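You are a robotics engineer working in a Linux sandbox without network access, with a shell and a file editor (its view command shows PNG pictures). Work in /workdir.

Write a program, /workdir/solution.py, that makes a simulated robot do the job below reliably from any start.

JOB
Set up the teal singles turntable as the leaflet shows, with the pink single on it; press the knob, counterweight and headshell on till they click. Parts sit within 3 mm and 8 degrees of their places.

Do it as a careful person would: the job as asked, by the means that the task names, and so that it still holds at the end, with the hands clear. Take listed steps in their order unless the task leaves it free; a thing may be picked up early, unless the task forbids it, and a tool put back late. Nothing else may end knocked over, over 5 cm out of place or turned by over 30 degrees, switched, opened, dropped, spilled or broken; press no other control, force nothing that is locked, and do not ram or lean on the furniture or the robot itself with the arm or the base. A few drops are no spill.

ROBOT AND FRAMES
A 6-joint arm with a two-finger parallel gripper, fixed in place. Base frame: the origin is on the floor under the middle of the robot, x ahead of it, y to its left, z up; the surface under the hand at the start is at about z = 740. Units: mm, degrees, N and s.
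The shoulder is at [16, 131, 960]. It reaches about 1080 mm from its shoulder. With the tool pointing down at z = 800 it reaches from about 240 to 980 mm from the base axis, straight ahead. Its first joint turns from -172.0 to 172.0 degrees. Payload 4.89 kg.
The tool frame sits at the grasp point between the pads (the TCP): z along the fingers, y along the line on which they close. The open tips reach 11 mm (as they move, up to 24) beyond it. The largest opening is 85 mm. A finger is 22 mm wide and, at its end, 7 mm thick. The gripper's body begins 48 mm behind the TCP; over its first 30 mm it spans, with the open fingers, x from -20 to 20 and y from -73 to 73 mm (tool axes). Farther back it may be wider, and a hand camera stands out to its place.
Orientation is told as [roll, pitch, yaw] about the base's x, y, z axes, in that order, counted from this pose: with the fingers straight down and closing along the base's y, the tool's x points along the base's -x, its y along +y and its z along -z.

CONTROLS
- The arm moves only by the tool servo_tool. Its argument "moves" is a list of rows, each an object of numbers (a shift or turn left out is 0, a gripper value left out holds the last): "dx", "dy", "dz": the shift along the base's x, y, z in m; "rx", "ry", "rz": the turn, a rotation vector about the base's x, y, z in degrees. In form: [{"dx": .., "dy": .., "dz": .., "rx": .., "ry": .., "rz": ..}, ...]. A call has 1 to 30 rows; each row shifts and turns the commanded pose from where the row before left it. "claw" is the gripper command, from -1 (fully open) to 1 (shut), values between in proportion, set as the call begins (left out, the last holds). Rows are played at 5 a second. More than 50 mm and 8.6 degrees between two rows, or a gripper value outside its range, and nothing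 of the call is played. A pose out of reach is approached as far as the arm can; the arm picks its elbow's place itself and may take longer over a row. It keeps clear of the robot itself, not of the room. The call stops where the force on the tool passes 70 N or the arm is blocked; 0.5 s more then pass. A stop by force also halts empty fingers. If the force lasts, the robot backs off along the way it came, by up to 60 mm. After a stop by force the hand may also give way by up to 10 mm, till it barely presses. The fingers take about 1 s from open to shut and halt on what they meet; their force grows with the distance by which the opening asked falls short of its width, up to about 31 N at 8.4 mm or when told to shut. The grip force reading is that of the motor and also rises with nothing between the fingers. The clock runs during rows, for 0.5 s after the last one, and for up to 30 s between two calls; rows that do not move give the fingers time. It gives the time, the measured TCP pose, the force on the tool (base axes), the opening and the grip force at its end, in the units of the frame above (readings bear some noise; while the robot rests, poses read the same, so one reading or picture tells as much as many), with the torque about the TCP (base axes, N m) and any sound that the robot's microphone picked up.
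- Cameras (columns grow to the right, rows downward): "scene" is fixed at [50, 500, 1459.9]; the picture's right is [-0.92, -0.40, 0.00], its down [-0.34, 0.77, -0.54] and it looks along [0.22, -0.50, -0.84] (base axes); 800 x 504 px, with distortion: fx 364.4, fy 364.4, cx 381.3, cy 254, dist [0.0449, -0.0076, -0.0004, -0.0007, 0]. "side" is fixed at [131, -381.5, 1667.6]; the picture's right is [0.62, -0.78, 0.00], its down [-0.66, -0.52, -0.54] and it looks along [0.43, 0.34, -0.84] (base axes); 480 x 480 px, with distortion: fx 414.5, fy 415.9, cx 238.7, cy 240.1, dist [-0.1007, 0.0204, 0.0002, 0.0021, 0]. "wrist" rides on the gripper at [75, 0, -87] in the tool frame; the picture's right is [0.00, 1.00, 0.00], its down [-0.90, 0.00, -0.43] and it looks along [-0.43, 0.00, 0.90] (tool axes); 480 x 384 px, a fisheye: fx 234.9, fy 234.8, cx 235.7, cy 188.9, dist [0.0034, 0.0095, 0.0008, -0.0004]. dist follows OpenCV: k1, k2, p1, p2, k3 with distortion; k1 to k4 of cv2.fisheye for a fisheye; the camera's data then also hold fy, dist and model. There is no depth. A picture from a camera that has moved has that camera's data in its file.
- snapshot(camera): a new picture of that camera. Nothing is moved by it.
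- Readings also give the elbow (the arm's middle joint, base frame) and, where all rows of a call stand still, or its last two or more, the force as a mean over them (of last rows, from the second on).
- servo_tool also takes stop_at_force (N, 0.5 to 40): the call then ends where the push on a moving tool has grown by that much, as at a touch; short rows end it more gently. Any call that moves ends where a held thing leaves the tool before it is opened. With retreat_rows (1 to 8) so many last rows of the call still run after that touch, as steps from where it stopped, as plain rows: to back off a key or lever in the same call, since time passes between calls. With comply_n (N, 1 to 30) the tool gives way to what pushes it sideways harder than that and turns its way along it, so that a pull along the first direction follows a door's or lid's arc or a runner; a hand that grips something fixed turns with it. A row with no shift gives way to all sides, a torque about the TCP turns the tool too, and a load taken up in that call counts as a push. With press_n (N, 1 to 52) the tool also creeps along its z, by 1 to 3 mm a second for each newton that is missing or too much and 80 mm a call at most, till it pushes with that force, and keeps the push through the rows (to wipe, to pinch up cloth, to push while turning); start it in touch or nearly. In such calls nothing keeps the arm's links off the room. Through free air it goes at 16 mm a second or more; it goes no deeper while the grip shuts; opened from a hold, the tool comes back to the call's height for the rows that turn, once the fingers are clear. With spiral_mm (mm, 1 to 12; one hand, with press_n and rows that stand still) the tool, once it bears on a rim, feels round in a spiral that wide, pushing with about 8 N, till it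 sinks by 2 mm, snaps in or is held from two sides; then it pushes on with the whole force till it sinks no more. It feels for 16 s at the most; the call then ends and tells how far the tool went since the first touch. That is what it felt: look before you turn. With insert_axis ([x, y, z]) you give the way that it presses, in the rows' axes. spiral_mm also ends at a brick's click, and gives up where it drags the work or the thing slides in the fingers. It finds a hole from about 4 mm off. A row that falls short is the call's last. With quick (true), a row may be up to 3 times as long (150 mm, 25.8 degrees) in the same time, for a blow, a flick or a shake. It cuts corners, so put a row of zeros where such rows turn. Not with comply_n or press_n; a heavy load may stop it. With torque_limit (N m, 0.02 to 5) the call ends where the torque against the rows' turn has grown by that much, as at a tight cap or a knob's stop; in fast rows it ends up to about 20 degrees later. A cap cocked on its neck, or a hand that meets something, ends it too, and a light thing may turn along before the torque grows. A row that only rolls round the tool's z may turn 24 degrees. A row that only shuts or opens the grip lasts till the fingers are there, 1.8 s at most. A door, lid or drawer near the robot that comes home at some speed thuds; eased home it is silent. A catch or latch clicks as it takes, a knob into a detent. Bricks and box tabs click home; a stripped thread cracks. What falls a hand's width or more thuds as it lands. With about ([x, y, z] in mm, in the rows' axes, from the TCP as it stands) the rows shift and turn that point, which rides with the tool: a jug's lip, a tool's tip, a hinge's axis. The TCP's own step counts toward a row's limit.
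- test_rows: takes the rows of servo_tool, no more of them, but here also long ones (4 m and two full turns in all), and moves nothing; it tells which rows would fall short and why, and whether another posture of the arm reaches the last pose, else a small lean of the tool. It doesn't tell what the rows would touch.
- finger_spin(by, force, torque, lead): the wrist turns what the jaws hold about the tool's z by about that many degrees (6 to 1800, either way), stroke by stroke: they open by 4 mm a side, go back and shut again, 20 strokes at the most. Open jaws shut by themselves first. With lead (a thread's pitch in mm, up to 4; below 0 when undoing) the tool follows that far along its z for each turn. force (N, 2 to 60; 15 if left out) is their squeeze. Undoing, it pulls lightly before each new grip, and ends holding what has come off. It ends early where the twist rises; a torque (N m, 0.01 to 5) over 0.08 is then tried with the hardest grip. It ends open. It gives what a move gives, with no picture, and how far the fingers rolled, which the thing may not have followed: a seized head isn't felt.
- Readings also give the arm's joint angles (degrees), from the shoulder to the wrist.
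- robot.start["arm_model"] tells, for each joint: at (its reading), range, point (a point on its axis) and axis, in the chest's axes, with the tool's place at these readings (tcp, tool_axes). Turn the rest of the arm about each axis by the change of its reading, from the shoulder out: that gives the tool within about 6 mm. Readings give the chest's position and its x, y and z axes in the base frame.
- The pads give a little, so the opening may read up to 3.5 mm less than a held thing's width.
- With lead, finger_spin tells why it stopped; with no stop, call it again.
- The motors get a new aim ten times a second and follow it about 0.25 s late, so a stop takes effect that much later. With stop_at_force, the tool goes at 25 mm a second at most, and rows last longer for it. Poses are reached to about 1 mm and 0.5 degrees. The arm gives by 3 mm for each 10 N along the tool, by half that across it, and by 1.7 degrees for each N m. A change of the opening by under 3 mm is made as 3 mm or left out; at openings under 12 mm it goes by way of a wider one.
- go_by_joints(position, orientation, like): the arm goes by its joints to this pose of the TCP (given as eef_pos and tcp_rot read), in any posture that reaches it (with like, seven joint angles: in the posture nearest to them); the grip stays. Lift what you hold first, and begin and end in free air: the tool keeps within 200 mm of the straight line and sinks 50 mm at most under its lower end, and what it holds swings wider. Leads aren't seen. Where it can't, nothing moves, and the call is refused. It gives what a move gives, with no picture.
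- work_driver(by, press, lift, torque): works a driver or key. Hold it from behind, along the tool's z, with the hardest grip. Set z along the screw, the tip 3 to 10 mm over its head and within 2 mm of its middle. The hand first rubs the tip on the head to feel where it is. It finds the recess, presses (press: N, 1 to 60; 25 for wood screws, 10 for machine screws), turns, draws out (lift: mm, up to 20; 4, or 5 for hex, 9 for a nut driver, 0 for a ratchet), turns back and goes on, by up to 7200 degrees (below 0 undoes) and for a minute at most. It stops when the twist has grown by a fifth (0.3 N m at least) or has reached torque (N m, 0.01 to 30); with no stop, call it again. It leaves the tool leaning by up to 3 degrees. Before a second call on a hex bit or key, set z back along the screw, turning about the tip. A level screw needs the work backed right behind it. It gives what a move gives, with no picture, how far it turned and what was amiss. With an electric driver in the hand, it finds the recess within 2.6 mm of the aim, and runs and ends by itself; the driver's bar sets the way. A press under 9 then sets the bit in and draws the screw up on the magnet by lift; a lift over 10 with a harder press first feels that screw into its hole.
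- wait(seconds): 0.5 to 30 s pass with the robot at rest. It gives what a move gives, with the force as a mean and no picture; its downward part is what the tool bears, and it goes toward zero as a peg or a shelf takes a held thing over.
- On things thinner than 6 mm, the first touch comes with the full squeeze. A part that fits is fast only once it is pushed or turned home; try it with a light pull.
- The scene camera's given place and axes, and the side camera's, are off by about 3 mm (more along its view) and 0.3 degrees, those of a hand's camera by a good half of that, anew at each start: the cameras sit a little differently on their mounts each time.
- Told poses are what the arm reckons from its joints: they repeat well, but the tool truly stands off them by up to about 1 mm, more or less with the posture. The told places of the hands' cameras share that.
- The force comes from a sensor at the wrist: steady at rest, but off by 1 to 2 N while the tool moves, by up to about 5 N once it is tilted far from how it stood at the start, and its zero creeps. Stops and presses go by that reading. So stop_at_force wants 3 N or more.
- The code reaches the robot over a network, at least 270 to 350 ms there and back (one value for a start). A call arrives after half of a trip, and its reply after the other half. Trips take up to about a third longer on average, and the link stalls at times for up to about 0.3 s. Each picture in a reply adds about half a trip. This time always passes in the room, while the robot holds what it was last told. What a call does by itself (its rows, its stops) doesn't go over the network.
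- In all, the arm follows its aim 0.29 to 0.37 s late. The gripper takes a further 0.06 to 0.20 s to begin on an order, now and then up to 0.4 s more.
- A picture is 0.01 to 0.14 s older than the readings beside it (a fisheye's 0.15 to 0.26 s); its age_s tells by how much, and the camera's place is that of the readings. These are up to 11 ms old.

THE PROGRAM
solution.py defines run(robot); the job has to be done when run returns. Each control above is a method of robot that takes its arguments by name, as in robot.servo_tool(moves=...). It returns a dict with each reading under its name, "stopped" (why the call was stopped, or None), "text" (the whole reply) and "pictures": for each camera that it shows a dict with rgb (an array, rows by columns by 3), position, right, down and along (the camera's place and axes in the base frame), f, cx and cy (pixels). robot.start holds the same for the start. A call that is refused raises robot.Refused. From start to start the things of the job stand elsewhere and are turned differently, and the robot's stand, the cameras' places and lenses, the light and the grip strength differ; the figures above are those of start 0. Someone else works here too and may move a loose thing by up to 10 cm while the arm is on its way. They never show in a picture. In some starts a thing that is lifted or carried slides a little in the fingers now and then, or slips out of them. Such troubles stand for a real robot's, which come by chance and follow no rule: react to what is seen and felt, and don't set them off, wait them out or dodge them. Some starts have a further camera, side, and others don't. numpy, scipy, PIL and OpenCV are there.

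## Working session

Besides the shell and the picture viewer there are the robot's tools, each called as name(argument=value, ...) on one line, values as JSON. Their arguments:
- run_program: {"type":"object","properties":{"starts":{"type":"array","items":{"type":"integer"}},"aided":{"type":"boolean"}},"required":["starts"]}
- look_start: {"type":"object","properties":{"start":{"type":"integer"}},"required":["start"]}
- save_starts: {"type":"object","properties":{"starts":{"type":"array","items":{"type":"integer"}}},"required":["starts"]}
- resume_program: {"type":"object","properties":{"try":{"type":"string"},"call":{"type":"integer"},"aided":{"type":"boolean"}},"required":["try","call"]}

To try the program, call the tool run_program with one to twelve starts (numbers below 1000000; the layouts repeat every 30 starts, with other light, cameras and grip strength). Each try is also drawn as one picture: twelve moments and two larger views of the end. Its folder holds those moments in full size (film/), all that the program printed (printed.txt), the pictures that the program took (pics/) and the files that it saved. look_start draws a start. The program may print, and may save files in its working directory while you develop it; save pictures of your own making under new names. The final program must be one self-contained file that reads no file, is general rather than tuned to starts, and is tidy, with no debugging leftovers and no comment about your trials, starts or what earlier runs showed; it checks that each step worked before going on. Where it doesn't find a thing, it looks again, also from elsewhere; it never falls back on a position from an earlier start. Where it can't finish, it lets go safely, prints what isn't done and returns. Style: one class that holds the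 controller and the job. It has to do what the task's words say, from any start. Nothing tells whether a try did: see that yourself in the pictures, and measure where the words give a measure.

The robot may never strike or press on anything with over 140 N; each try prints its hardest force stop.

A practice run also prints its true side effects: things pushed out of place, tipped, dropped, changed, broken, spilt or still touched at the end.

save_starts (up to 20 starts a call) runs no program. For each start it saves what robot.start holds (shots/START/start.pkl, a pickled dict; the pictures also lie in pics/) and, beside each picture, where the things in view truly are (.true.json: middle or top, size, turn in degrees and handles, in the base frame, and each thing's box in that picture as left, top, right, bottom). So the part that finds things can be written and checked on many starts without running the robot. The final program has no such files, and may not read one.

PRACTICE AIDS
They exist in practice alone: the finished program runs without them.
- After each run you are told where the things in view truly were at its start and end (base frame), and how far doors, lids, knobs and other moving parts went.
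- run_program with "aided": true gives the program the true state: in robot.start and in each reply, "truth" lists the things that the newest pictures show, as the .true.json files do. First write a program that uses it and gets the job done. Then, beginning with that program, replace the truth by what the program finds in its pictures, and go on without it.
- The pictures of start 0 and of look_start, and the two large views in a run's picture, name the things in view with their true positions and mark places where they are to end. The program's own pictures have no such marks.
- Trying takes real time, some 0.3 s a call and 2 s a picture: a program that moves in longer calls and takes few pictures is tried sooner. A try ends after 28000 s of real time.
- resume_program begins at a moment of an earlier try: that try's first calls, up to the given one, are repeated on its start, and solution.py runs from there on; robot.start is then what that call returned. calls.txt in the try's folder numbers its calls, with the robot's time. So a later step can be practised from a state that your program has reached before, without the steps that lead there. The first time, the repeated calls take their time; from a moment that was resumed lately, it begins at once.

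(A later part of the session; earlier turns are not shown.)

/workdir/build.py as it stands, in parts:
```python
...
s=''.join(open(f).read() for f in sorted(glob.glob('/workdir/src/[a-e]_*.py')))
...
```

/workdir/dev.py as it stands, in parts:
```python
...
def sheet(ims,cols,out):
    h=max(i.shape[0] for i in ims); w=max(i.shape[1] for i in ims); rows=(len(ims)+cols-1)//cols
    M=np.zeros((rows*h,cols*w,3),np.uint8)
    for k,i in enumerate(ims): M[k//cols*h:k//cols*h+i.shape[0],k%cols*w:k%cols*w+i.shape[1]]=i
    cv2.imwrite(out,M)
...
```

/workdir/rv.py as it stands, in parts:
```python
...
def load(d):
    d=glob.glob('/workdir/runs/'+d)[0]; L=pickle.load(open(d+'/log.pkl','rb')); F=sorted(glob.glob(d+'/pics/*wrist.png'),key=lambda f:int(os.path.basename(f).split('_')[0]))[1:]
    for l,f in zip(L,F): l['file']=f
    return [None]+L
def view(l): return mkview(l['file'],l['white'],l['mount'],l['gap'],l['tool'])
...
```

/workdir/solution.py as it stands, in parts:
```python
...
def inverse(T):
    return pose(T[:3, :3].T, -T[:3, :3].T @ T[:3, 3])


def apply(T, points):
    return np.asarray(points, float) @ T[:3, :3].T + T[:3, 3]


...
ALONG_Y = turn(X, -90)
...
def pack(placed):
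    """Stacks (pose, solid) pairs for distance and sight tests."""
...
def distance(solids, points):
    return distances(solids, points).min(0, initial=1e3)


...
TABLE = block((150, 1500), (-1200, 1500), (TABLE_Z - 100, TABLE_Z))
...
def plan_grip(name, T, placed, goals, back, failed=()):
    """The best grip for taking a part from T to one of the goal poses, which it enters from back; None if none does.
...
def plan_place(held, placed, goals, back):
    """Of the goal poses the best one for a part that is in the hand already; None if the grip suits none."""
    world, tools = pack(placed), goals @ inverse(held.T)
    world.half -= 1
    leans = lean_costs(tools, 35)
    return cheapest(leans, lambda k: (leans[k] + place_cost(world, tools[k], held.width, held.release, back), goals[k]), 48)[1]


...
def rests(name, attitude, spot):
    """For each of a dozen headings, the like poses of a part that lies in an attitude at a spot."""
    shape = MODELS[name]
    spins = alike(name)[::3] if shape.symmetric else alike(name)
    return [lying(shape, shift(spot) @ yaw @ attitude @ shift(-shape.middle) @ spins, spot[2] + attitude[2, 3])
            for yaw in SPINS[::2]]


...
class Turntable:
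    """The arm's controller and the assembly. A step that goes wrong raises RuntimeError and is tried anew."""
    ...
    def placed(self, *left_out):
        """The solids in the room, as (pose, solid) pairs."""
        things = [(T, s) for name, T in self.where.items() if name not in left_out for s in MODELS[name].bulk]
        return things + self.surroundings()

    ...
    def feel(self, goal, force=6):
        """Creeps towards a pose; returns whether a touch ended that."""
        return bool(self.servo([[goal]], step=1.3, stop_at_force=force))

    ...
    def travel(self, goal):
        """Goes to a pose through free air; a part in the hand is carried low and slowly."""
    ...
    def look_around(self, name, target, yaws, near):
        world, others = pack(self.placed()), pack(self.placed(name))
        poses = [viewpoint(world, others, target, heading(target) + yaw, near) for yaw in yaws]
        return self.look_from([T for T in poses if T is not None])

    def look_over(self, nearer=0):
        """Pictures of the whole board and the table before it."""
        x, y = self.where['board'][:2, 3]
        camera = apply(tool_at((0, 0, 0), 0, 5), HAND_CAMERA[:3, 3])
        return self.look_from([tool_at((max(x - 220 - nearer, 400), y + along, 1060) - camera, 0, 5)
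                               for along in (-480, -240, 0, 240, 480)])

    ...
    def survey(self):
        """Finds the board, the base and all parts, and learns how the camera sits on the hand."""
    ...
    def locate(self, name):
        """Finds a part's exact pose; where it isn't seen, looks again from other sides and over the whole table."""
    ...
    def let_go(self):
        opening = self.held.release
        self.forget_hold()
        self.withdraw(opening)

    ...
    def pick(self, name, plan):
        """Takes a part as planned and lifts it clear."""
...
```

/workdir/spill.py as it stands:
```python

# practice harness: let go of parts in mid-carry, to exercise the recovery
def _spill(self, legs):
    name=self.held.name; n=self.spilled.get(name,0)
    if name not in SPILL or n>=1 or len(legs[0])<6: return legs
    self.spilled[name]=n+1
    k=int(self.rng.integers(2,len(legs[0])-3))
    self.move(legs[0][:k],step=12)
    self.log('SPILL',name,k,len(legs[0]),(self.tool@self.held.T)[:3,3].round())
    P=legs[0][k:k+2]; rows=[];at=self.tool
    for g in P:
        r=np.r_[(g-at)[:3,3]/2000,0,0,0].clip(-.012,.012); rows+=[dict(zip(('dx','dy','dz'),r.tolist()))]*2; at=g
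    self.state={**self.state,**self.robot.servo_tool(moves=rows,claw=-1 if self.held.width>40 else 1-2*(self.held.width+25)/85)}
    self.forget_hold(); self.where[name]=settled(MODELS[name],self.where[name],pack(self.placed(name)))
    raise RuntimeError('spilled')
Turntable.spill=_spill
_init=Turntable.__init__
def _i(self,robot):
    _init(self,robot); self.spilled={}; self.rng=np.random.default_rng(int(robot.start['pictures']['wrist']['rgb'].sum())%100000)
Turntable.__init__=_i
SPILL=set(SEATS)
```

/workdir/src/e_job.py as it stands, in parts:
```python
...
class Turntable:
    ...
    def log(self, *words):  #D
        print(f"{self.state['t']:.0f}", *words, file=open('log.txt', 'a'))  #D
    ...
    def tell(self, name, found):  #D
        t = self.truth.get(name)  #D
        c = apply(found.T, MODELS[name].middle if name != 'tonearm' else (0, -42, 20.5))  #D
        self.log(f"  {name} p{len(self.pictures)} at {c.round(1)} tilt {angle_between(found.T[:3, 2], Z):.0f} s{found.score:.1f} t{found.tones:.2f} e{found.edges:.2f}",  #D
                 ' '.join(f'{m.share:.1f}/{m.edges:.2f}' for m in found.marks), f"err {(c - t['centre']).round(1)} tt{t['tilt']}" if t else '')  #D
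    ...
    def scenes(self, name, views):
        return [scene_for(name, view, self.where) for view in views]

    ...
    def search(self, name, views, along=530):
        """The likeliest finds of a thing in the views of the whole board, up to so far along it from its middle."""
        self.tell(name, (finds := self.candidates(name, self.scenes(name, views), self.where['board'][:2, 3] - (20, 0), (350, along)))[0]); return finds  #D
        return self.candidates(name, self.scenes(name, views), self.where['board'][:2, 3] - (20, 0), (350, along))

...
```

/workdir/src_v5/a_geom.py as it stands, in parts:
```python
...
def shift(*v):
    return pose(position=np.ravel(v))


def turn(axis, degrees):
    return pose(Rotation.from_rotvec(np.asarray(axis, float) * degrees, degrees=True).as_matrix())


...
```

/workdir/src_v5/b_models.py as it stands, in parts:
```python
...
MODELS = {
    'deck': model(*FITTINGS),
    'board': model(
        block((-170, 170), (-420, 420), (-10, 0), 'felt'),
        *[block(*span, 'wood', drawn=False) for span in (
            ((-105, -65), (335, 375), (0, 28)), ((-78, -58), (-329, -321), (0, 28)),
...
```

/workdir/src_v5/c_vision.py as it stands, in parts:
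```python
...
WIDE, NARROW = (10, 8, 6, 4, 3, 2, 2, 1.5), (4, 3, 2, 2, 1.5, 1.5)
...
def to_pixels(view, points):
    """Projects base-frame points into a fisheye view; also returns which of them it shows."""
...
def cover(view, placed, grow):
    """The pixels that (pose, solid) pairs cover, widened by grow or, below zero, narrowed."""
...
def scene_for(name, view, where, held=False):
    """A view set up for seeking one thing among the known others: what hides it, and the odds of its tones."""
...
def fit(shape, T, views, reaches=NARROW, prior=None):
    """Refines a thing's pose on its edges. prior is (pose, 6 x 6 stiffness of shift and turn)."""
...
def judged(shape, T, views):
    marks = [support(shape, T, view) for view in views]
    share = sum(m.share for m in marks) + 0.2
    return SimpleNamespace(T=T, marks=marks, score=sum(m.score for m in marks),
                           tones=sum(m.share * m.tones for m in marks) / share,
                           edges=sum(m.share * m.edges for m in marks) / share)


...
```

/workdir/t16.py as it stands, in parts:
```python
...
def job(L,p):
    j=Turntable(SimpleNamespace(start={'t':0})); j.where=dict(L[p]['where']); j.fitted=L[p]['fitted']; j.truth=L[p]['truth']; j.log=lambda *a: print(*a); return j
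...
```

```bash
cd /workdir && awk '$1>640 && $1<1310' runs/030_start231/log.txt | cut -c1-170; cat rv.py; cat t16.py
```

```text
646   refit weight p73 by [-0.1  0.3  0. ] [-0.   0.  -0.1] t0.32 e0.31 sh1.00
656   gap 25.9 for 25.6 force [0.7, -0.5, 0.4]
661     stopped in row 8: the held thing left the tool; the commanded pose is now the measured one 0.0
661 lost at [693. -90. 787.]
661 !! the weight slipped out of the fingers
684   weight p78 at [ 668.9 -109.9  758.4] tilt 180 s2.0 t0.20 e0.42 1.0/0.48 1.0/0.50 1.0/0.43 0.7/0.31 0.0/0.00 
704   confirm base p82 by [-0.2  0.2 -0.1] [-0.  -0.   0.1] e0.53 n3109
720   weight p85 at [ 668.9 -109.9  759.4] tilt 179 s1.6 t0.22 e0.41 1.0/0.45 1.0/0.47 1.0/0.41 
720 == weight [ 114.2   74.1 -151.8] False
720 plan weight 4.1 w25.6 tilt 50
731   refit weight p86 by [-0.1  0.4  0. ] [0. 0. 0.] t0.58 e0.36 sh1.00
743   gap 25.9 for 25.6 force [-0.5, -1.3, -0.2]
755   hold weight p87 by [-0.3  0.  -0. ] [0.  0.4 0. ] s-0.28 t-0.43 e0.13 sh0.78 
755   loose weight p87 by [-4.7  0.   3.6] [-0.   6.3 -0. ] s0.02 t-0.43 e0.28 sh0.83 
755   slid
755   confirm base p87 by [0.1 0.1 0. ] [-0.  -0.  -0.2] e0.33 n201
755   refit tonearm p87 by [-0.5  0.1  0. ] [-0.  -0.  -0.1] t0.03 e0.20 sh0.64
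755 put down weight [ 536. -229.  753.] [ 0.5  -0.86 -0.11]
820   weight p90 at [ 409.6 -242.9  820.2] tilt 88 s0.0 t0.14 e0.22 0.9/0.28 0.0/0.02 0.0/0.01 
833   weight p93 at [ 283.6 -152.5  832.7] tilt 105 s0.3 t0.52 e0.20 0.1/0.01 0.0/0.00 1.0/0.25 
851   weight p96 at [181.5 -98.8 750.1] tilt 110 s-0.4 t0.20 e0.11 1.0/0.17 1.0/0.13 1.0/0.06 
870   weight p101 at [909.1 -34.  778.2] tilt 39 s2.7 t0.08 e0.48 0.5/0.59 1.0/0.58 1.0/0.52 0.7/0.53 1.0/0.35 
886   weight p104 at [978.7 -46.3 780.3] tilt 54 s0.0 t-0.04 e0.21 0.4/0.41 1.0/0.22 0.7/0.13 
900   weight p107 at [980.9 -44.  780.9] tilt 114 s-0.2 t-0.07 e0.20 0.7/0.15 1.0/0.25 1.0/0.21 
961   weight p117 at [415.2 134.3 802.6] tilt 123 s0.3 t0.18 e0.26 0.4/0.10 0.0/0.00 0.9/0.39 0.0/0.00 0.0/0.00 0.0/0.00 0.0/0.00 0.0/0.00 0.0/0.00 0.0/0.00 
978   weight p120 at [307.4 228.1 822.7] tilt 169 s0.2 t0.43 e0.21 0.0/0.00 0.8/0.26 0.0/0.00 
991   weight p123 at [223.5 352.5 826.2] tilt 149 s-0.5 t0.14 e0.08 1.0/0.09 0.8/0.12 0.5/0.03 
1005   weight p126 at [323.5 201.4 820. ] tilt 90 s0.4 t0.24 e0.23 0.0/0.00 0.2/0.74 0.3/0.10 
1018   weight p129 at [195.1 295.5 826.9] tilt 90 s-0.2 t0.30 e0.10 1.0/0.07 0.0/0.00 1.0/0.14 
1036   weight p134 at [855.8  12.6 795.8] tilt 149 s0.6 t-0.30 e0.39 1.0/0.26 0.0/0.00 1.0/0.55 0.7/0.44 0.0/0.00 
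1052   weight p137 at [982.  -45.4 779.4] tilt 55 s1.2 t0.09 e0.40 1.0/0.48 1.0/0.29 0.5/0.58 
1052 !! the weight was not found
1075   weight p142 at [915.5 -38.4 772.9] tilt 39 s2.3 t0.08 e0.46 0.2/0.44 1.0/0.61 1.0/0.56 0.9/0.48 1.0/0.28 
1093   confirm base p146 by [-0.1  0.2  0.1] [0.  0.  0.2] e0.52 n3105
1109   weight p149 at [980.6  84.7 812.7] tilt 180 s0.3 t0.09 e0.40 0.3/0.69 0.1/0.43 0.0/0.00 
1119   weight p152 at [965.  -32.2 823.9] tilt 60 s-0.6 t-0.64 e0.19 1.0/0.28 1.0/0.15 0.0/0.24 
1130   weight p155 at [973.3 -44.  783.6] tilt 66 s-0.4 t-0.16 e0.18 1.0/0.12 1.0/0.17 1.0/0.28 
1147   weight p160 at [883.9   7.1 797.5] tilt 38 s1.9 t0.07 e0.41 1.0/0.47 0.2/0.28 1.0/0.50 0.3/0.46 1.0/0.37 
1163   weight p163 at [958.8 -44.1 751.9] tilt 41 s-0.3 t-0.45 e0.26 1.0/0.12 1.0/0.57 1.0/0.15 
1228   weight p173 at [408.2 138.9 807.5] tilt 50 s0.1 t0.19 e0.24 0.2/0.12 0.0/0.00 0.8/0.33 0.0/0.00 0.0/0.00 0.0/0.00 0.0/0.00 0.0/0.00 0.0/0.00 0.0/0.00 
1245   weight p176 at [302.7 242.2 817.6] tilt 5 s0.2 t0.31 e0.21 0.0/0.00 0.9/0.26 0.0/0.00 
1259   weight p179 at [206.7 364.9 824.8] tilt 129 s-0.2 t0.18 e0.12 0.9/0.04 1.0/0.13 0.5/0.31 
1278   weight p184 at [816.6  89.4 821.4] tilt 33 s1.9 t-0.24 e0.48 1.0/0.37 0.0/0.00 1.0/0.61 0.0/0.00 1.0/0.56 
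1293   weight p187 at [923.4 -32.9 760.4] tilt 140 s-0.4 t-0.42 e0.24 1.0/0.21 0.9/0.27 1.0/0.28 
1305   weight p190 at [977.3 -45.8 782.3] tilt 125 s0.6 t-0.02 e0.32 1.0/0.58 1.0/0.26 1.0/0.18 
1305 !! the weight was not found
"""rv.py run name:pic ... -> overlays of the pose believed after that picture"""
from dev import *
def load(d):
    d=glob.glob('/workdir/runs/'+d)[0]; L=pickle.load(open(d+'/log.pkl','rb')); F=sorted(glob.glob(d+'/pics/*wrist.png'),key=lambda f:int(os.path.basename(f).split('_')[0]))[1:]
    for l,f in zip(L,F): l['file']=f
    return [None]+L
def view(l): return mkview(l['file'],l['white'],l['mount'],l['gap'],l['tool'])
if __name__=='__main__':
    ims=[]; S=int(os.environ.get('S',330))
    for a in sys.argv[1:]:
        if ':' not in a and '_' in a: L=load(a); continue
        if ':' not in a: ims.append(cv2.resize(cv2.imread(L[int(a)]['file'])[::-1,::-1],(S*5//4,S))); continue
        n,p,*q=a.split(':'); p=int(p); v=view(L[p]); nxt=L[min(int(q[0]) if q else p+1,len(L)-1)]
        held=nxt['held'] if nxt['held'] and nxt['held'][0]==n else L[p]['held'] if L[p]['held'] and L[p]['held'][0]==n else None
        T=L[p]['tool']@held[1] if held else nxt['where'][n]
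        ims.append(overlay(MODELS[n],T,scene_for(n,v,L[p]['where'],bool(held)),S=S,draw=not os.environ.get('RAW')))
    sheet(ims,int(os.environ.get('C',4)),'v/s.png')
from rv import *
exec(open('src/e_job.py').read())
def job(L,p):
    j=Turntable(SimpleNamespace(start={'t':0})); j.where=dict(L[p]['where']); j.fitted=L[p]['fitted']; j.truth=L[p]['truth']; j.log=lambda *a: print(*a); return j
if __name__=='__main__':
  L=load('019_start94'); j=job(L,115); name='adapter'; T=j.where[name]; print(show(T), show(j.where['board']))
  for dx in (0,-50,100):
    for yaw in range(0,360,45):
        P=shift(dx,0,10*(dx>0))@about(T[:3,3],turn(Z,yaw))@T; t=time.time()
        if dx>0: P=shift(0,200,0)@P
        p=plan_grip(name,P,j.placed(name),j.goals(name),j.way_out(name))
        print(dx,yaw,P[:3,2].round(1),p and (round(p.cost,1),round(angle_between((p.start@p.grip)[:3,2],-Z))),'%.1f'%(time.time()-t))
```

```bash
cd /workdir && S=290 C=4 python rv.py 030_start231 87 88 89 90 97 98 99 100 101 130 131 132
```

```text
(no output)
```

View /workdir/v/s.png

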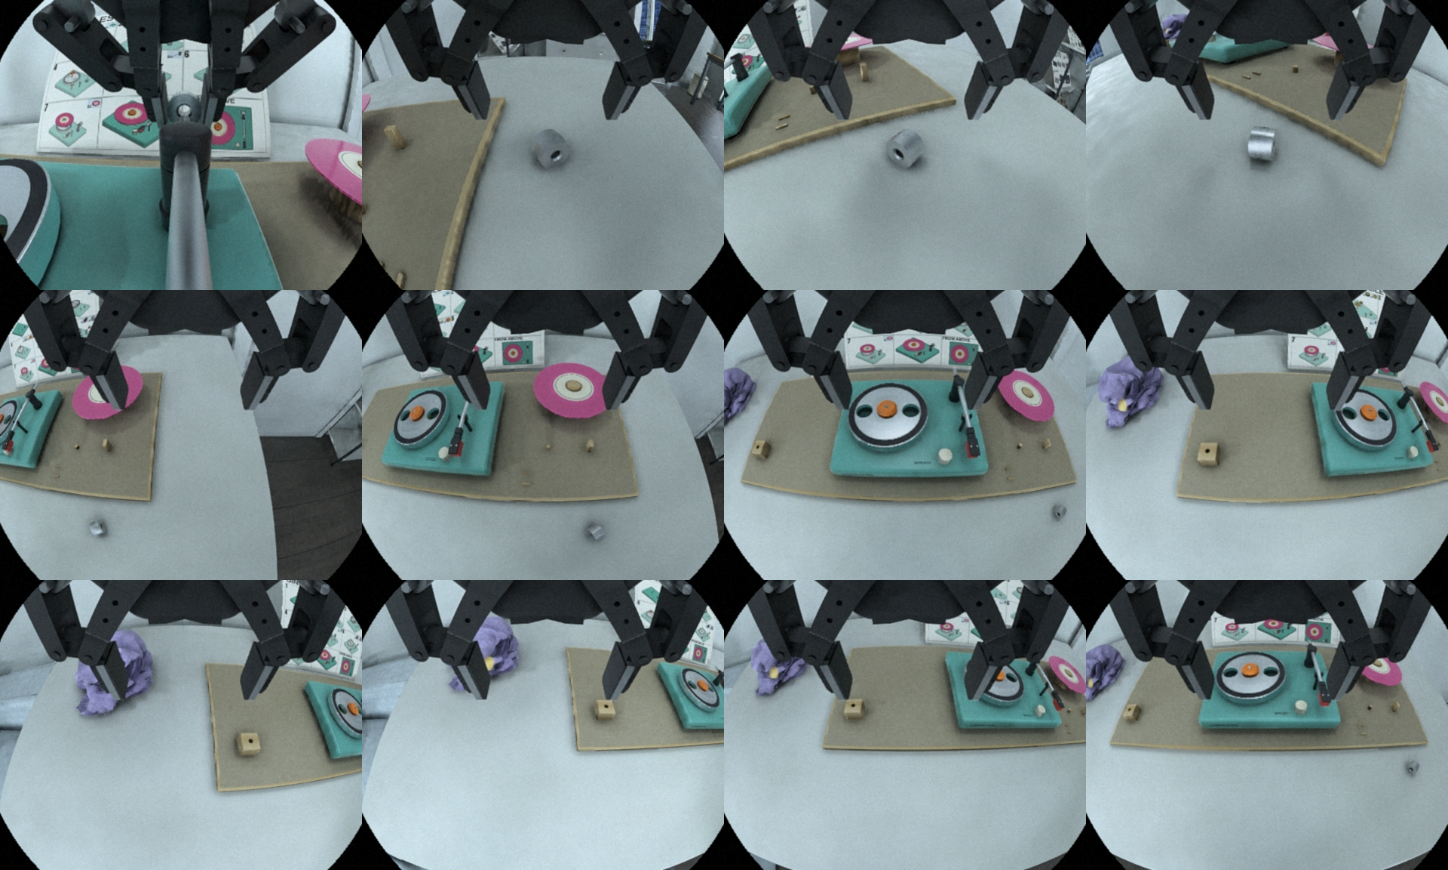

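```bash
cd /workdir && cat dev.py; grep -H "  weight p[0-9]* at" runs/0[12]*/log.txt runs/030*/log.txt | grep -v start231 | python -c "
import sys,re
for l in sys.stdin:
    m=re.search(r'at \[(.*?)\]',l); c=[float(x) for x in m.group(1).split()]
    if c[2]<756: print(l.strip().replace('runs/','').replace('/log.txt','')[:150])
"
```

```text
import glob,json,sys,os,pickle,time
def build(pat='src/[a-d]_*.py'):
    return ''.join(open(f).read() for f in sorted(glob.glob('/workdir/'+pat)))
exec(compile(build(),'built','exec'))
np.set_printoptions(linewidth=200,suppress=True,precision=2)
cv2.setNumThreads(1)
def picture(f):
    c=json.load(open(f.replace('.png','.json'))); c['rgb']=cv2.imread(f)[:,:,::-1].copy(); return c
def mkview(f,white,mount=np.eye(4),gap=85,tool=None):
    c=picture(f); tool=pose(np.array([c['right'],c['down'],c['along']]).T,c['position'])@inverse(HAND_CAMERA) if tool is None else tool; v=make_view(c,mount,white,tool,gap); v.rgb=c['rgb']; return v
def overlay(shape,T,view,S=380,half=None,draw=True):
    uv=to_pixels(view,apply(T,shape.hull))[0]; c=(uv.min(0)+uv.max(0))/2; h=half or np.ptp(uv,axis=0).max()*.6+4
    k=S/(2*h); im=cv2.warpAffine(view.rgb[:,:,::-1].copy(),np.array([[k,0,S/2-k*c[0]],[0,k,S/2-k*c[1]]]),(S,S),flags=cv2.INTER_CUBIC)
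    if draw:
      for p in outline(shape,T,view)[1]:
        cv2.circle(im,tuple(int(x) for x in np.round(((p-c)*k+S/2)*8)),8,(255,0,255),-1,cv2.LINE_AA,3)
    return im[::-1,::-1].copy()
def sheet(ims,cols,out):
    h=max(i.shape[0] for i in ims); w=max(i.shape[1] for i in ims); rows=(len(ims)+cols-1)//cols
    M=np.zeros((rows*h,cols*w,3),np.uint8)
    for k,i in enumerate(ims): M[k//cols*h:k//cols*h+i.shape[0],k%cols*w:k%cols*w+i.shape[1]]=i
    cv2.imwrite(out,M)
def show(T): return f"{T[:3,3].round(2)} z{T[:3,2].round(3)} yaw {heading(T[:3,0]):.1f}"
012_start0:548   weight p76 at [ 869.1 -604.   751.9] tilt 114 s-0.3 t0.12 e0.11 1.0/0.12 1.0/0.12 err [  49.1 -714.   -80.1] tt93
012_start0:553   weight p78 at [ 850.8 -608.3  742.8] tilt 44 s0.5 t0.18 e0.28 1.0/0.10 1.0/0.51 err [  30.8 -718.3  -89.2] tt93
017_start89:806   weight p93 at [925.1  84.5 752.6] tilt 36 s0.5 t-0.03 e0.29 1.0/0.32 0.0/0.00 1.0/0.32 1.0/0.28 0.0/0.00 err [-211.9  336.5    1.6] 
017_start89:840   weight p100 at [925.4  84.8 752.1] tilt 48 s0.5 t-0.20 e0.32 1.0/0.20 1.0/0.42 1.0/0.40 err [-211.6  336.8    1.1] tt90
017_start89:846   weight p102 at [926.3  84.  751.1] tilt 48 s0.6 t-0.25 e0.37 1.0/0.43 1.0/0.39 err [-210.7  336.     0.1] tt90
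017_start89:869   weight p107 at [926.4  97.2 751.4] tilt 36 s0.6 t-0.14 e0.31 0.0/0.00 1.0/0.26 1.0/0.39 0.0/0.00 1.0/0.33 err [-210.6  349.2    0.4]
017_start89:897   weight p112 at [1038.1   41.8  754.5] tilt 119 s0.5 t-0.02 e0.38 1.0/0.46 err [-98.9 293.8   3.5] tt90
017_start89:939   weight p123 at [ 912.1 -543.9  750.4] tilt 20 s0.3 t-0.25 e0.30 0.0/0.00 1.0/0.40 0.0/0.00 0.0/0.00 0.1/0.01 err [-224.9 -291.9   -0
017_start89:949   weight p125 at [ 779.4 -684.9  738.7] tilt 35 s0.3 t-0.20 e0.33 1.0/0.44 0.6/0.25 err [-357.6 -432.9  -12.3] tt90
017_start89:960   weight p128 at [ 781.4 -684.3  740.5] tilt 139 s-0.6 t-0.23 e0.17 1.0/0.50 1.0/0.02 1.0/0.03 err [-355.6 -432.3  -10.5] tt90
017_start89:998   weight p138 at [927.3 -38.3 751.6] tilt 36 s0.7 t-0.01 e0.33 0.3/0.45 0.0/0.00 1.0/0.37 0.0/0.00 0.0/0.00 err [-209.7  213.7    0.6]
017_start89:1105   weight p163 at [925.7  85.4 751.6] tilt 132 s0.3 t-0.30 e0.34 1.0/0.39 1.0/0.36 err [-211.3  337.4    0.6] tt90
017_start89:1127   weight p168 at [ 913.1 -111.3  752.8] tilt 35 s0.6 t-0.20 e0.32 1.0/0.30 0.0/0.00 1.0/0.37 0.4/0.39 0.0/0.00 err [-223.9  140.7    
017_start89:1175   weight p180 at [ 878.8 -296.1  738.8] tilt 87 s-0.0 t0.12 e0.10 0.0/0.00 0.0/0.33 0.0/0.00 0.3/0.17 0.0/0.00 err [-258.2  -44.1  -1
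017_start89:1192   weight p183 at [ 878.1 -296.9  737.3] tilt 98 s-0.6 t-0.26 e0.08 0.6/0.09 0.5/0.10 0.6/0.08 err [-258.9  -44.9  -13.7] tt90
017_start89:1203   weight p186 at [ 988.6 -206.8  755.4] tilt 142 s-0.9 t-0.23 e0.13 1.0/0.00 1.0/0.02 1.0/0.39 err [-148.4   45.2    4.4] tt90
017_start89:1246   weight p195 at [ 835.2 -698.   754. ] tilt 45 s0.7 t0.14 e0.42 1.0/0.50 err [-301.8 -446.     3. ] tt90
017_start89:1252   weight p197 at [ 801.1 -812.9  741.8] tilt 91 s0.7 t0.18 e0.35 0.8/0.40 1.0/0.37 err [-335.9 -560.9   -9.2] tt90
017_start89:1333   weight p217 at [ 923.7 -125.1  745.3] tilt 34 s1.0 t-0.21 e0.38 0.0/0.00 1.0/0.42 1.0/0.45 0.0/0.00 1.0/0.35 err [-213.3  126.9   -
020_start113:1491   weight p196 at [ 905.4 -177.6  753.1] tilt 41 s0.6 t0.22 e0.27 1.0/0.12 1.0/0.24 1.0/0.51 err [132.4  33.4  -9.9] tt90
020_start113:1502   weight p199 at [ 903.8 -178.1  755.8] tilt 44 s-0.5 t0.02 e0.15 1.0/0.11 1.0/0.30 1.0/0.06 err [130.8  32.9  -7.2] tt90
020_start113:1518   weight p204 at [ 903.7 -176.9  748.9] tilt 55 s0.4 t0.21 e0.23 0.0/0.00 0.6/0.17 0.3/0.09 0.0/0.00 0.6/0.46 err [130.7  34.1 -14.1
020_start113:1746   weight p239 at [908.3 -57.8 750.8] tilt 176 s-0.0 t0.17 e0.15 0.0/0.00 0.2/0.32 0.7/0.21 0.0/0.00 0.8/0.10 err [135.3 153.2 -12.2]
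020_start120:1958   weight p219 at [889.1  41.6 753.3] tilt 90 s0.0 t0.13 e0.18 0.9/0.07 0.9/0.07 1.0/0.42 err [ 738.1 -234.4  744.3] tt0
020_start120:2117   weight p251 at [ 936.3 -454.8  743.2] tilt 160 s0.4 t-0.23 e0.34 0.0/0.00 0.0/0.00 0.0/0.00 1.0/0.41 0.0/0.00 err [ 785.3 -730.8  
020_start120:2144   weight p255 at [ 852.4 -609.9  745.8] tilt 86 s-0.2 t0.18 e0.12 1.0/0.22 1.0/0.05 err [ 701.4 -885.9  736.8] tt0
020_start120:2334   weight p296 at [ 946.6 -460.8  739.1] tilt 20 s0.4 t-0.22 e0.34 0.0/0.00 0.0/0.00 0.0/0.00 1.0/0.40 0.0/0.00 err [ 795.6 -736.8  7
020_start120:2364   weight p301 at [ 814.9 -614.   749.7] tilt 90 s-0.5 t-0.02 e0.14 1.0/0.01 1.0/0.00 1.0/0.44 err [ 663.9 -890.   740.7] tt0
020_start120:2418   weight p313 at [884.8  33.9 755.4] tilt 109 s0.0 t0.31 e0.10 0.0/0.00 0.9/0.09 0.3/0.16 err [ 733.8 -242.1  746.4] tt0
020_start120:2521   weight p331 at [ 271.  -453.2  750.1] tilt 93 s-0.0 t-0.40 e0.28 1.0/0.08 1.0/0.53 0.0/0.00 err [ 120.  -729.2  741.1] tt0
020_start120:2598   weight p348 at [ 820.6 -594.1  731.8] tilt 140 s0.2 t-0.23 e0.29 1.0/0.12 1.0/0.51 0.0/0.00 err [ 669.6 -870.1  722.8] tt0
020_start120:2823   weight p395 at [ 861.  -601.8  749.9] tilt 132 s1.2 t0.33 e0.42 1.0/0.51 1.0/0.43 err [ 710.  -877.8  740.9] tt0
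020_start120:2840   weight p400 at [ 836.6 -591.7  734. ] tilt 138 s-0.0 t-0.23 e0.24 0.5/0.02 1.0/0.51 1.0/0.15 err [ 685.6 -867.7  725. ] tt0
020_start120:2905   weight p415 at [930.2  47.2 754.2] tilt 148 s0.1 t-0.30 e0.30 0.0/0.00 1.0/0.11 1.0/0.54 err [ 779.2 -228.8  745.2] tt0
020_start120:3021   weight p438 at [ 230.7 -218.3  754.1] tilt 45 s-0.8 t-0.05 e0.04 1.0/0.00 0.0/0.00 1.0/0.09 err [  79.7 -494.3  745.1] tt0
020_start120:3034   weight p441 at [ 288.2 -183.   754.6] tilt 90 s0.1 t-0.13 e0.26 1.0/0.49 0.0/0.00 1.0/0.08 err [ 137.2 -459.   745.6] tt0
020_start120:3160   weight p470 at [890.    9.2 750.5] tilt 81 s-0.2 t0.11 e0.15 1.0/0.36 0.9/0.04 0.9/0.05 err [ 739.  -266.8  741.5] tt0
020_start120:3275   weight p491 at [ 266.4 -263.8  745.7] tilt 90 s-0.8 t-0.36 e0.11 1.0/0.19 0.0/0.00 1.0/0.05 err [ 115.4 -539.8  736.7] tt0
020_start120:3311   weight p499 at [ 828.9 -592.9  732.8] tilt 42 s0.1 t-0.23 e0.27 1.0/0.14 1.0/0.51 0.2/0.00 err [ 677.9 -868.9  723.8] tt0
020_start120:3323   weight p502 at [ 710.4 -598.2  752.1] tilt 138 s0.4 t-0.01 e0.35 1.0/0.51 0.1/0.00 0.1/0.00 err [ 559.4 -874.2  743.1] tt0
020_start120:3345   weight p508 at [ 850.2 -609.5  742.5] tilt 40 s0.5 t0.28 e0.23 1.0/0.06 1.0/0.16 1.0/0.51 err [ 699.2 -885.5  733.5] tt0
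020_start120:3719   weight p583 at [ 270.9 -449.5  750.4] tilt 87 s-0.0 t-0.43 e0.28 1.0/0.08 1.0/0.54 0.0/0.00 err [ 119.9 -725.5  741.4] tt0
020_start120:3780   weight p596 at [ 852.5 -613.1  737.7] tilt 133 s0.7 t0.27 e0.30 1.0/0.52 1.0/0.13 err [ 701.5 -889.1  728.7] tt0
020_start120:3788   weight p598 at [ 834.3 -676.5  754.2] tilt 146 s0.4 t0.07 e0.26 1.0/0.55 0.9/0.00 err [ 683.3 -952.5  745.2] tt0
020_start135:19   weight p6 at [1039.3   10.5  755.3] tilt 37 s1.4 t0.24 e0.36 0.9/0.45 0.0/0.00 1.0/0.45 0.0/0.00 1.0/0.27 err [307.3 165.5  -7.7] tt
024_start113:1625   weight p14 at [ 487.  -330.9  753.1] tilt 90 s0.6 t-0.05 e0.34 1.0/0.31 1.0/0.43 1.0/0.34 err [0.  0.1 0.1] tt90
```

```bash
cd /workdir && cat > t25.py <<'E'
from t16 import *
L=load('030_start231'); j=job(L,88)
T=shift(532,-225,752.8)@turn(Z,30-90+180)@turn(Y,90)
ims=[]
for p in (88,89,90,97,98,99):
    v=view(L[p]); s=scene_for('weight',v,j.where)
    uv=to_pixels(v,T[:3,3])[0].round().astype(int); h=60
    def crop(a): 
        a=np.pad(a,((h,h),(h,h))+((0,0),)*(a.ndim-2)); return cv2.resize(a[uv[1]:uv[1]+2*h,uv[0]:uv[0]+2*h],None,fx=2,fy=2,interpolation=cv2.INTER_NEAREST)
    g=lambda a: cv2.cvtColor(np.clip(a,0,255).astype(np.uint8),cv2.COLOR_GRAY2BGR)
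    ims.append(np.vstack([crop(v.rgb[:,:,::-1]),crop(g(128+300*(v.colour-v.around)[...,0])),crop(g(128+2000*(v.colour-v.around)[...,1])),crop(g(128+127*s.odds[0]))]))
    m=cover(v,[(T,MODELS['weight'].solids[0])],-1)
    print(p,v.colour[m].mean(0).round(3),v.colour[m].std(0).round(3),v.around[m].mean(0).round(3))
sheet(ims,6,'v/s.png')
sc=j.scenes('weight',[view(L[p]) for p in (88,89,90)])
f=judged(MODELS['weight'],fit(MODELS['weight'],T,sc,WIDE[2:]),sc); j.tell('weight',f)
f=judged(MODELS['weight'],fit(MODELS['weight'],j.where['weight'],sc,WIDE[2:]),sc); j.tell('weight',f)
E
python t25.py
```

```text
88 [-0.29 -0.02  0.  ] [0.22 0.02 0.02] [-0.01  0.    0.  ]
89 [-0.23 -0.02 -0.  ] [0.26 0.02 0.02] [-0.05  0.01  0.  ]
90 [ 0.09 -0.02  0.01] [0.26 0.02 0.02] [0.04 0.01 0.  ]
97 [-0.13 -0.02  0.01] [0.24 0.01 0.01] [0.04 0.01 0.  ]
98 [-0.18 -0.01  0.01] [0.14 0.02 0.02] [-0.02  0.    0.  ]
99 [-0.33 -0.01 -0.  ] [0.16 0.01 0.01] [0.   0.01 0.  ]
  weight p0 at [ 532.2 -224.4  753. ] tilt 90 s0.2 t-0.12 e0.27 1.0/0.27 1.0/0.35 1.0/0.26 
  weight p0 at [ 534.8 -228.7  752.9] tilt 97 s-0.8 t-0.12 e0.12 1.0/0.13 1.0/0.12 1.0/0.13 
```

View /workdir/v/s.png

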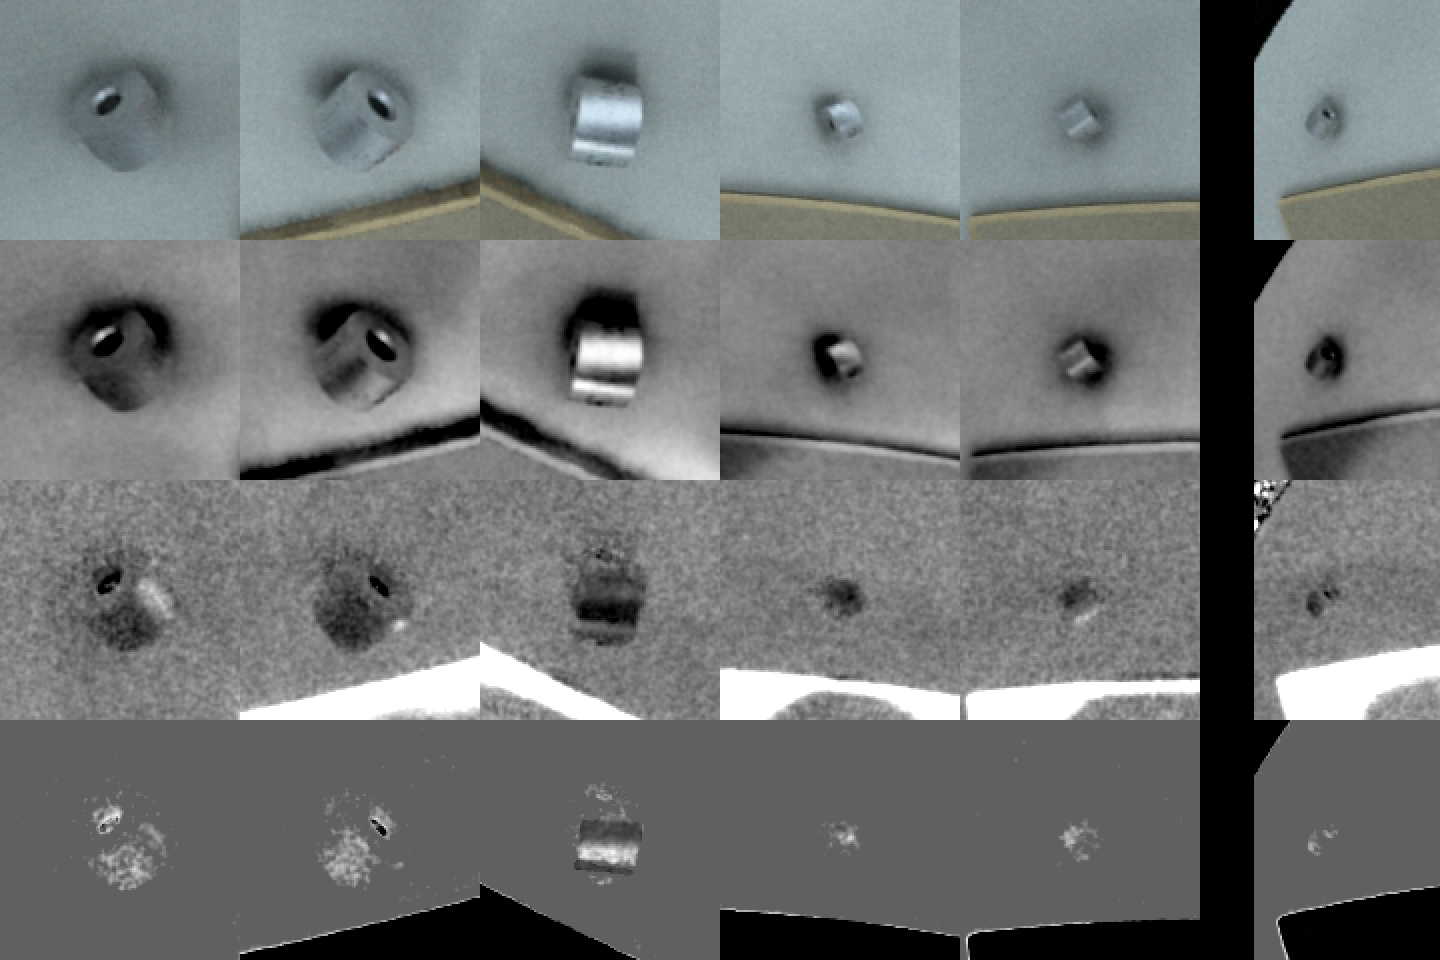

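```bash
cd /workdir && cat > x5.py <<'E'
def run(robot):
    j=Turntable(robot); rng=np.random.default_rng(int(robot.start['eef_pos'][0]*10+robot.start['eef_pos'][1]*7)%1000+int(np.mean(robot.start['pictures']['wrist']['rgb'])*1000)); marks=[]
    def true():
        t=j.truth['weight']; return shift(t['centre'])@turn(Z,t.get('turn',t.get('turned',t.get('yaw',0)))+90)@turn(Y,t['tilt'])
    try:
        j.survey(); j.locate('weight'); j.log(j.truth['weight'])
        for k in range(4):
            for _ in range(60):
                x,y=((rng.uniform(-330,-186),rng.uniform(-420,420)),(rng.uniform(-170,100),rng.choice([-1,1])*rng.uniform(436,500)),(rng.uniform(-190,-184),rng.uniform(-400,400)),(rng.uniform(-280,-186),rng.uniform(-500,500)))[k]
                spot=apply(j.where['board'],(x,y,-10))
                if distance(pack([(P,s) for P,s in j.placed('weight') if s is not TABLE and s.tone!='felt']),spot+10*Z)[0]<50: continue
                goals=rests('weight',np.eye(4) if k==3 else ALONG_Y,spot)
                goals=np.vstack(goals) if k==3 else goals[rng.integers(12)]
                plan=plan_grip('weight',j.where['weight'],j.placed('weight'),goals,25*Z)
                if plan: break
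            else: continue
            j.pick('weight',plan); goal=plan_place(j.held,j.placed(),goals,25*Z)
            tool=goal@inverse(j.held.T); j.travel(shift(25*Z)@tool); j.feel(shift(-2*Z)@tool,4); j.let_go()
            a=len(j.pictures); j.look_over(); b=len(j.pictures)
            j.look_around('weight',np.array(j.truth['weight']['centre']),np.array([-65,0,65]),145)
            marks.append((a,b,len(j.pictures),dict(j.truth['weight']),j.where['weight'].copy())); j.log('placed',show_(j.where['weight']),j.truth['weight']['centre'],j.truth['weight']['tilt'])
            T=j.where['weight']; T[:3,3]=j.truth['weight']['centre']
            j.where['weight']=T
    except RuntimeError as e: j.log('!!',str(e))
    finally:
        import pickle; pickle.dump(j.pictures, open('log.pkl','wb')); pickle.dump(marks, open('marks.pkl','wb'))
def show_(T): return f'{T[:3,3].round(1)} {T[:3,2].round(2)}'
E
python build.py && cat x5.py >> solution.py
```

```text
1982 lines
```

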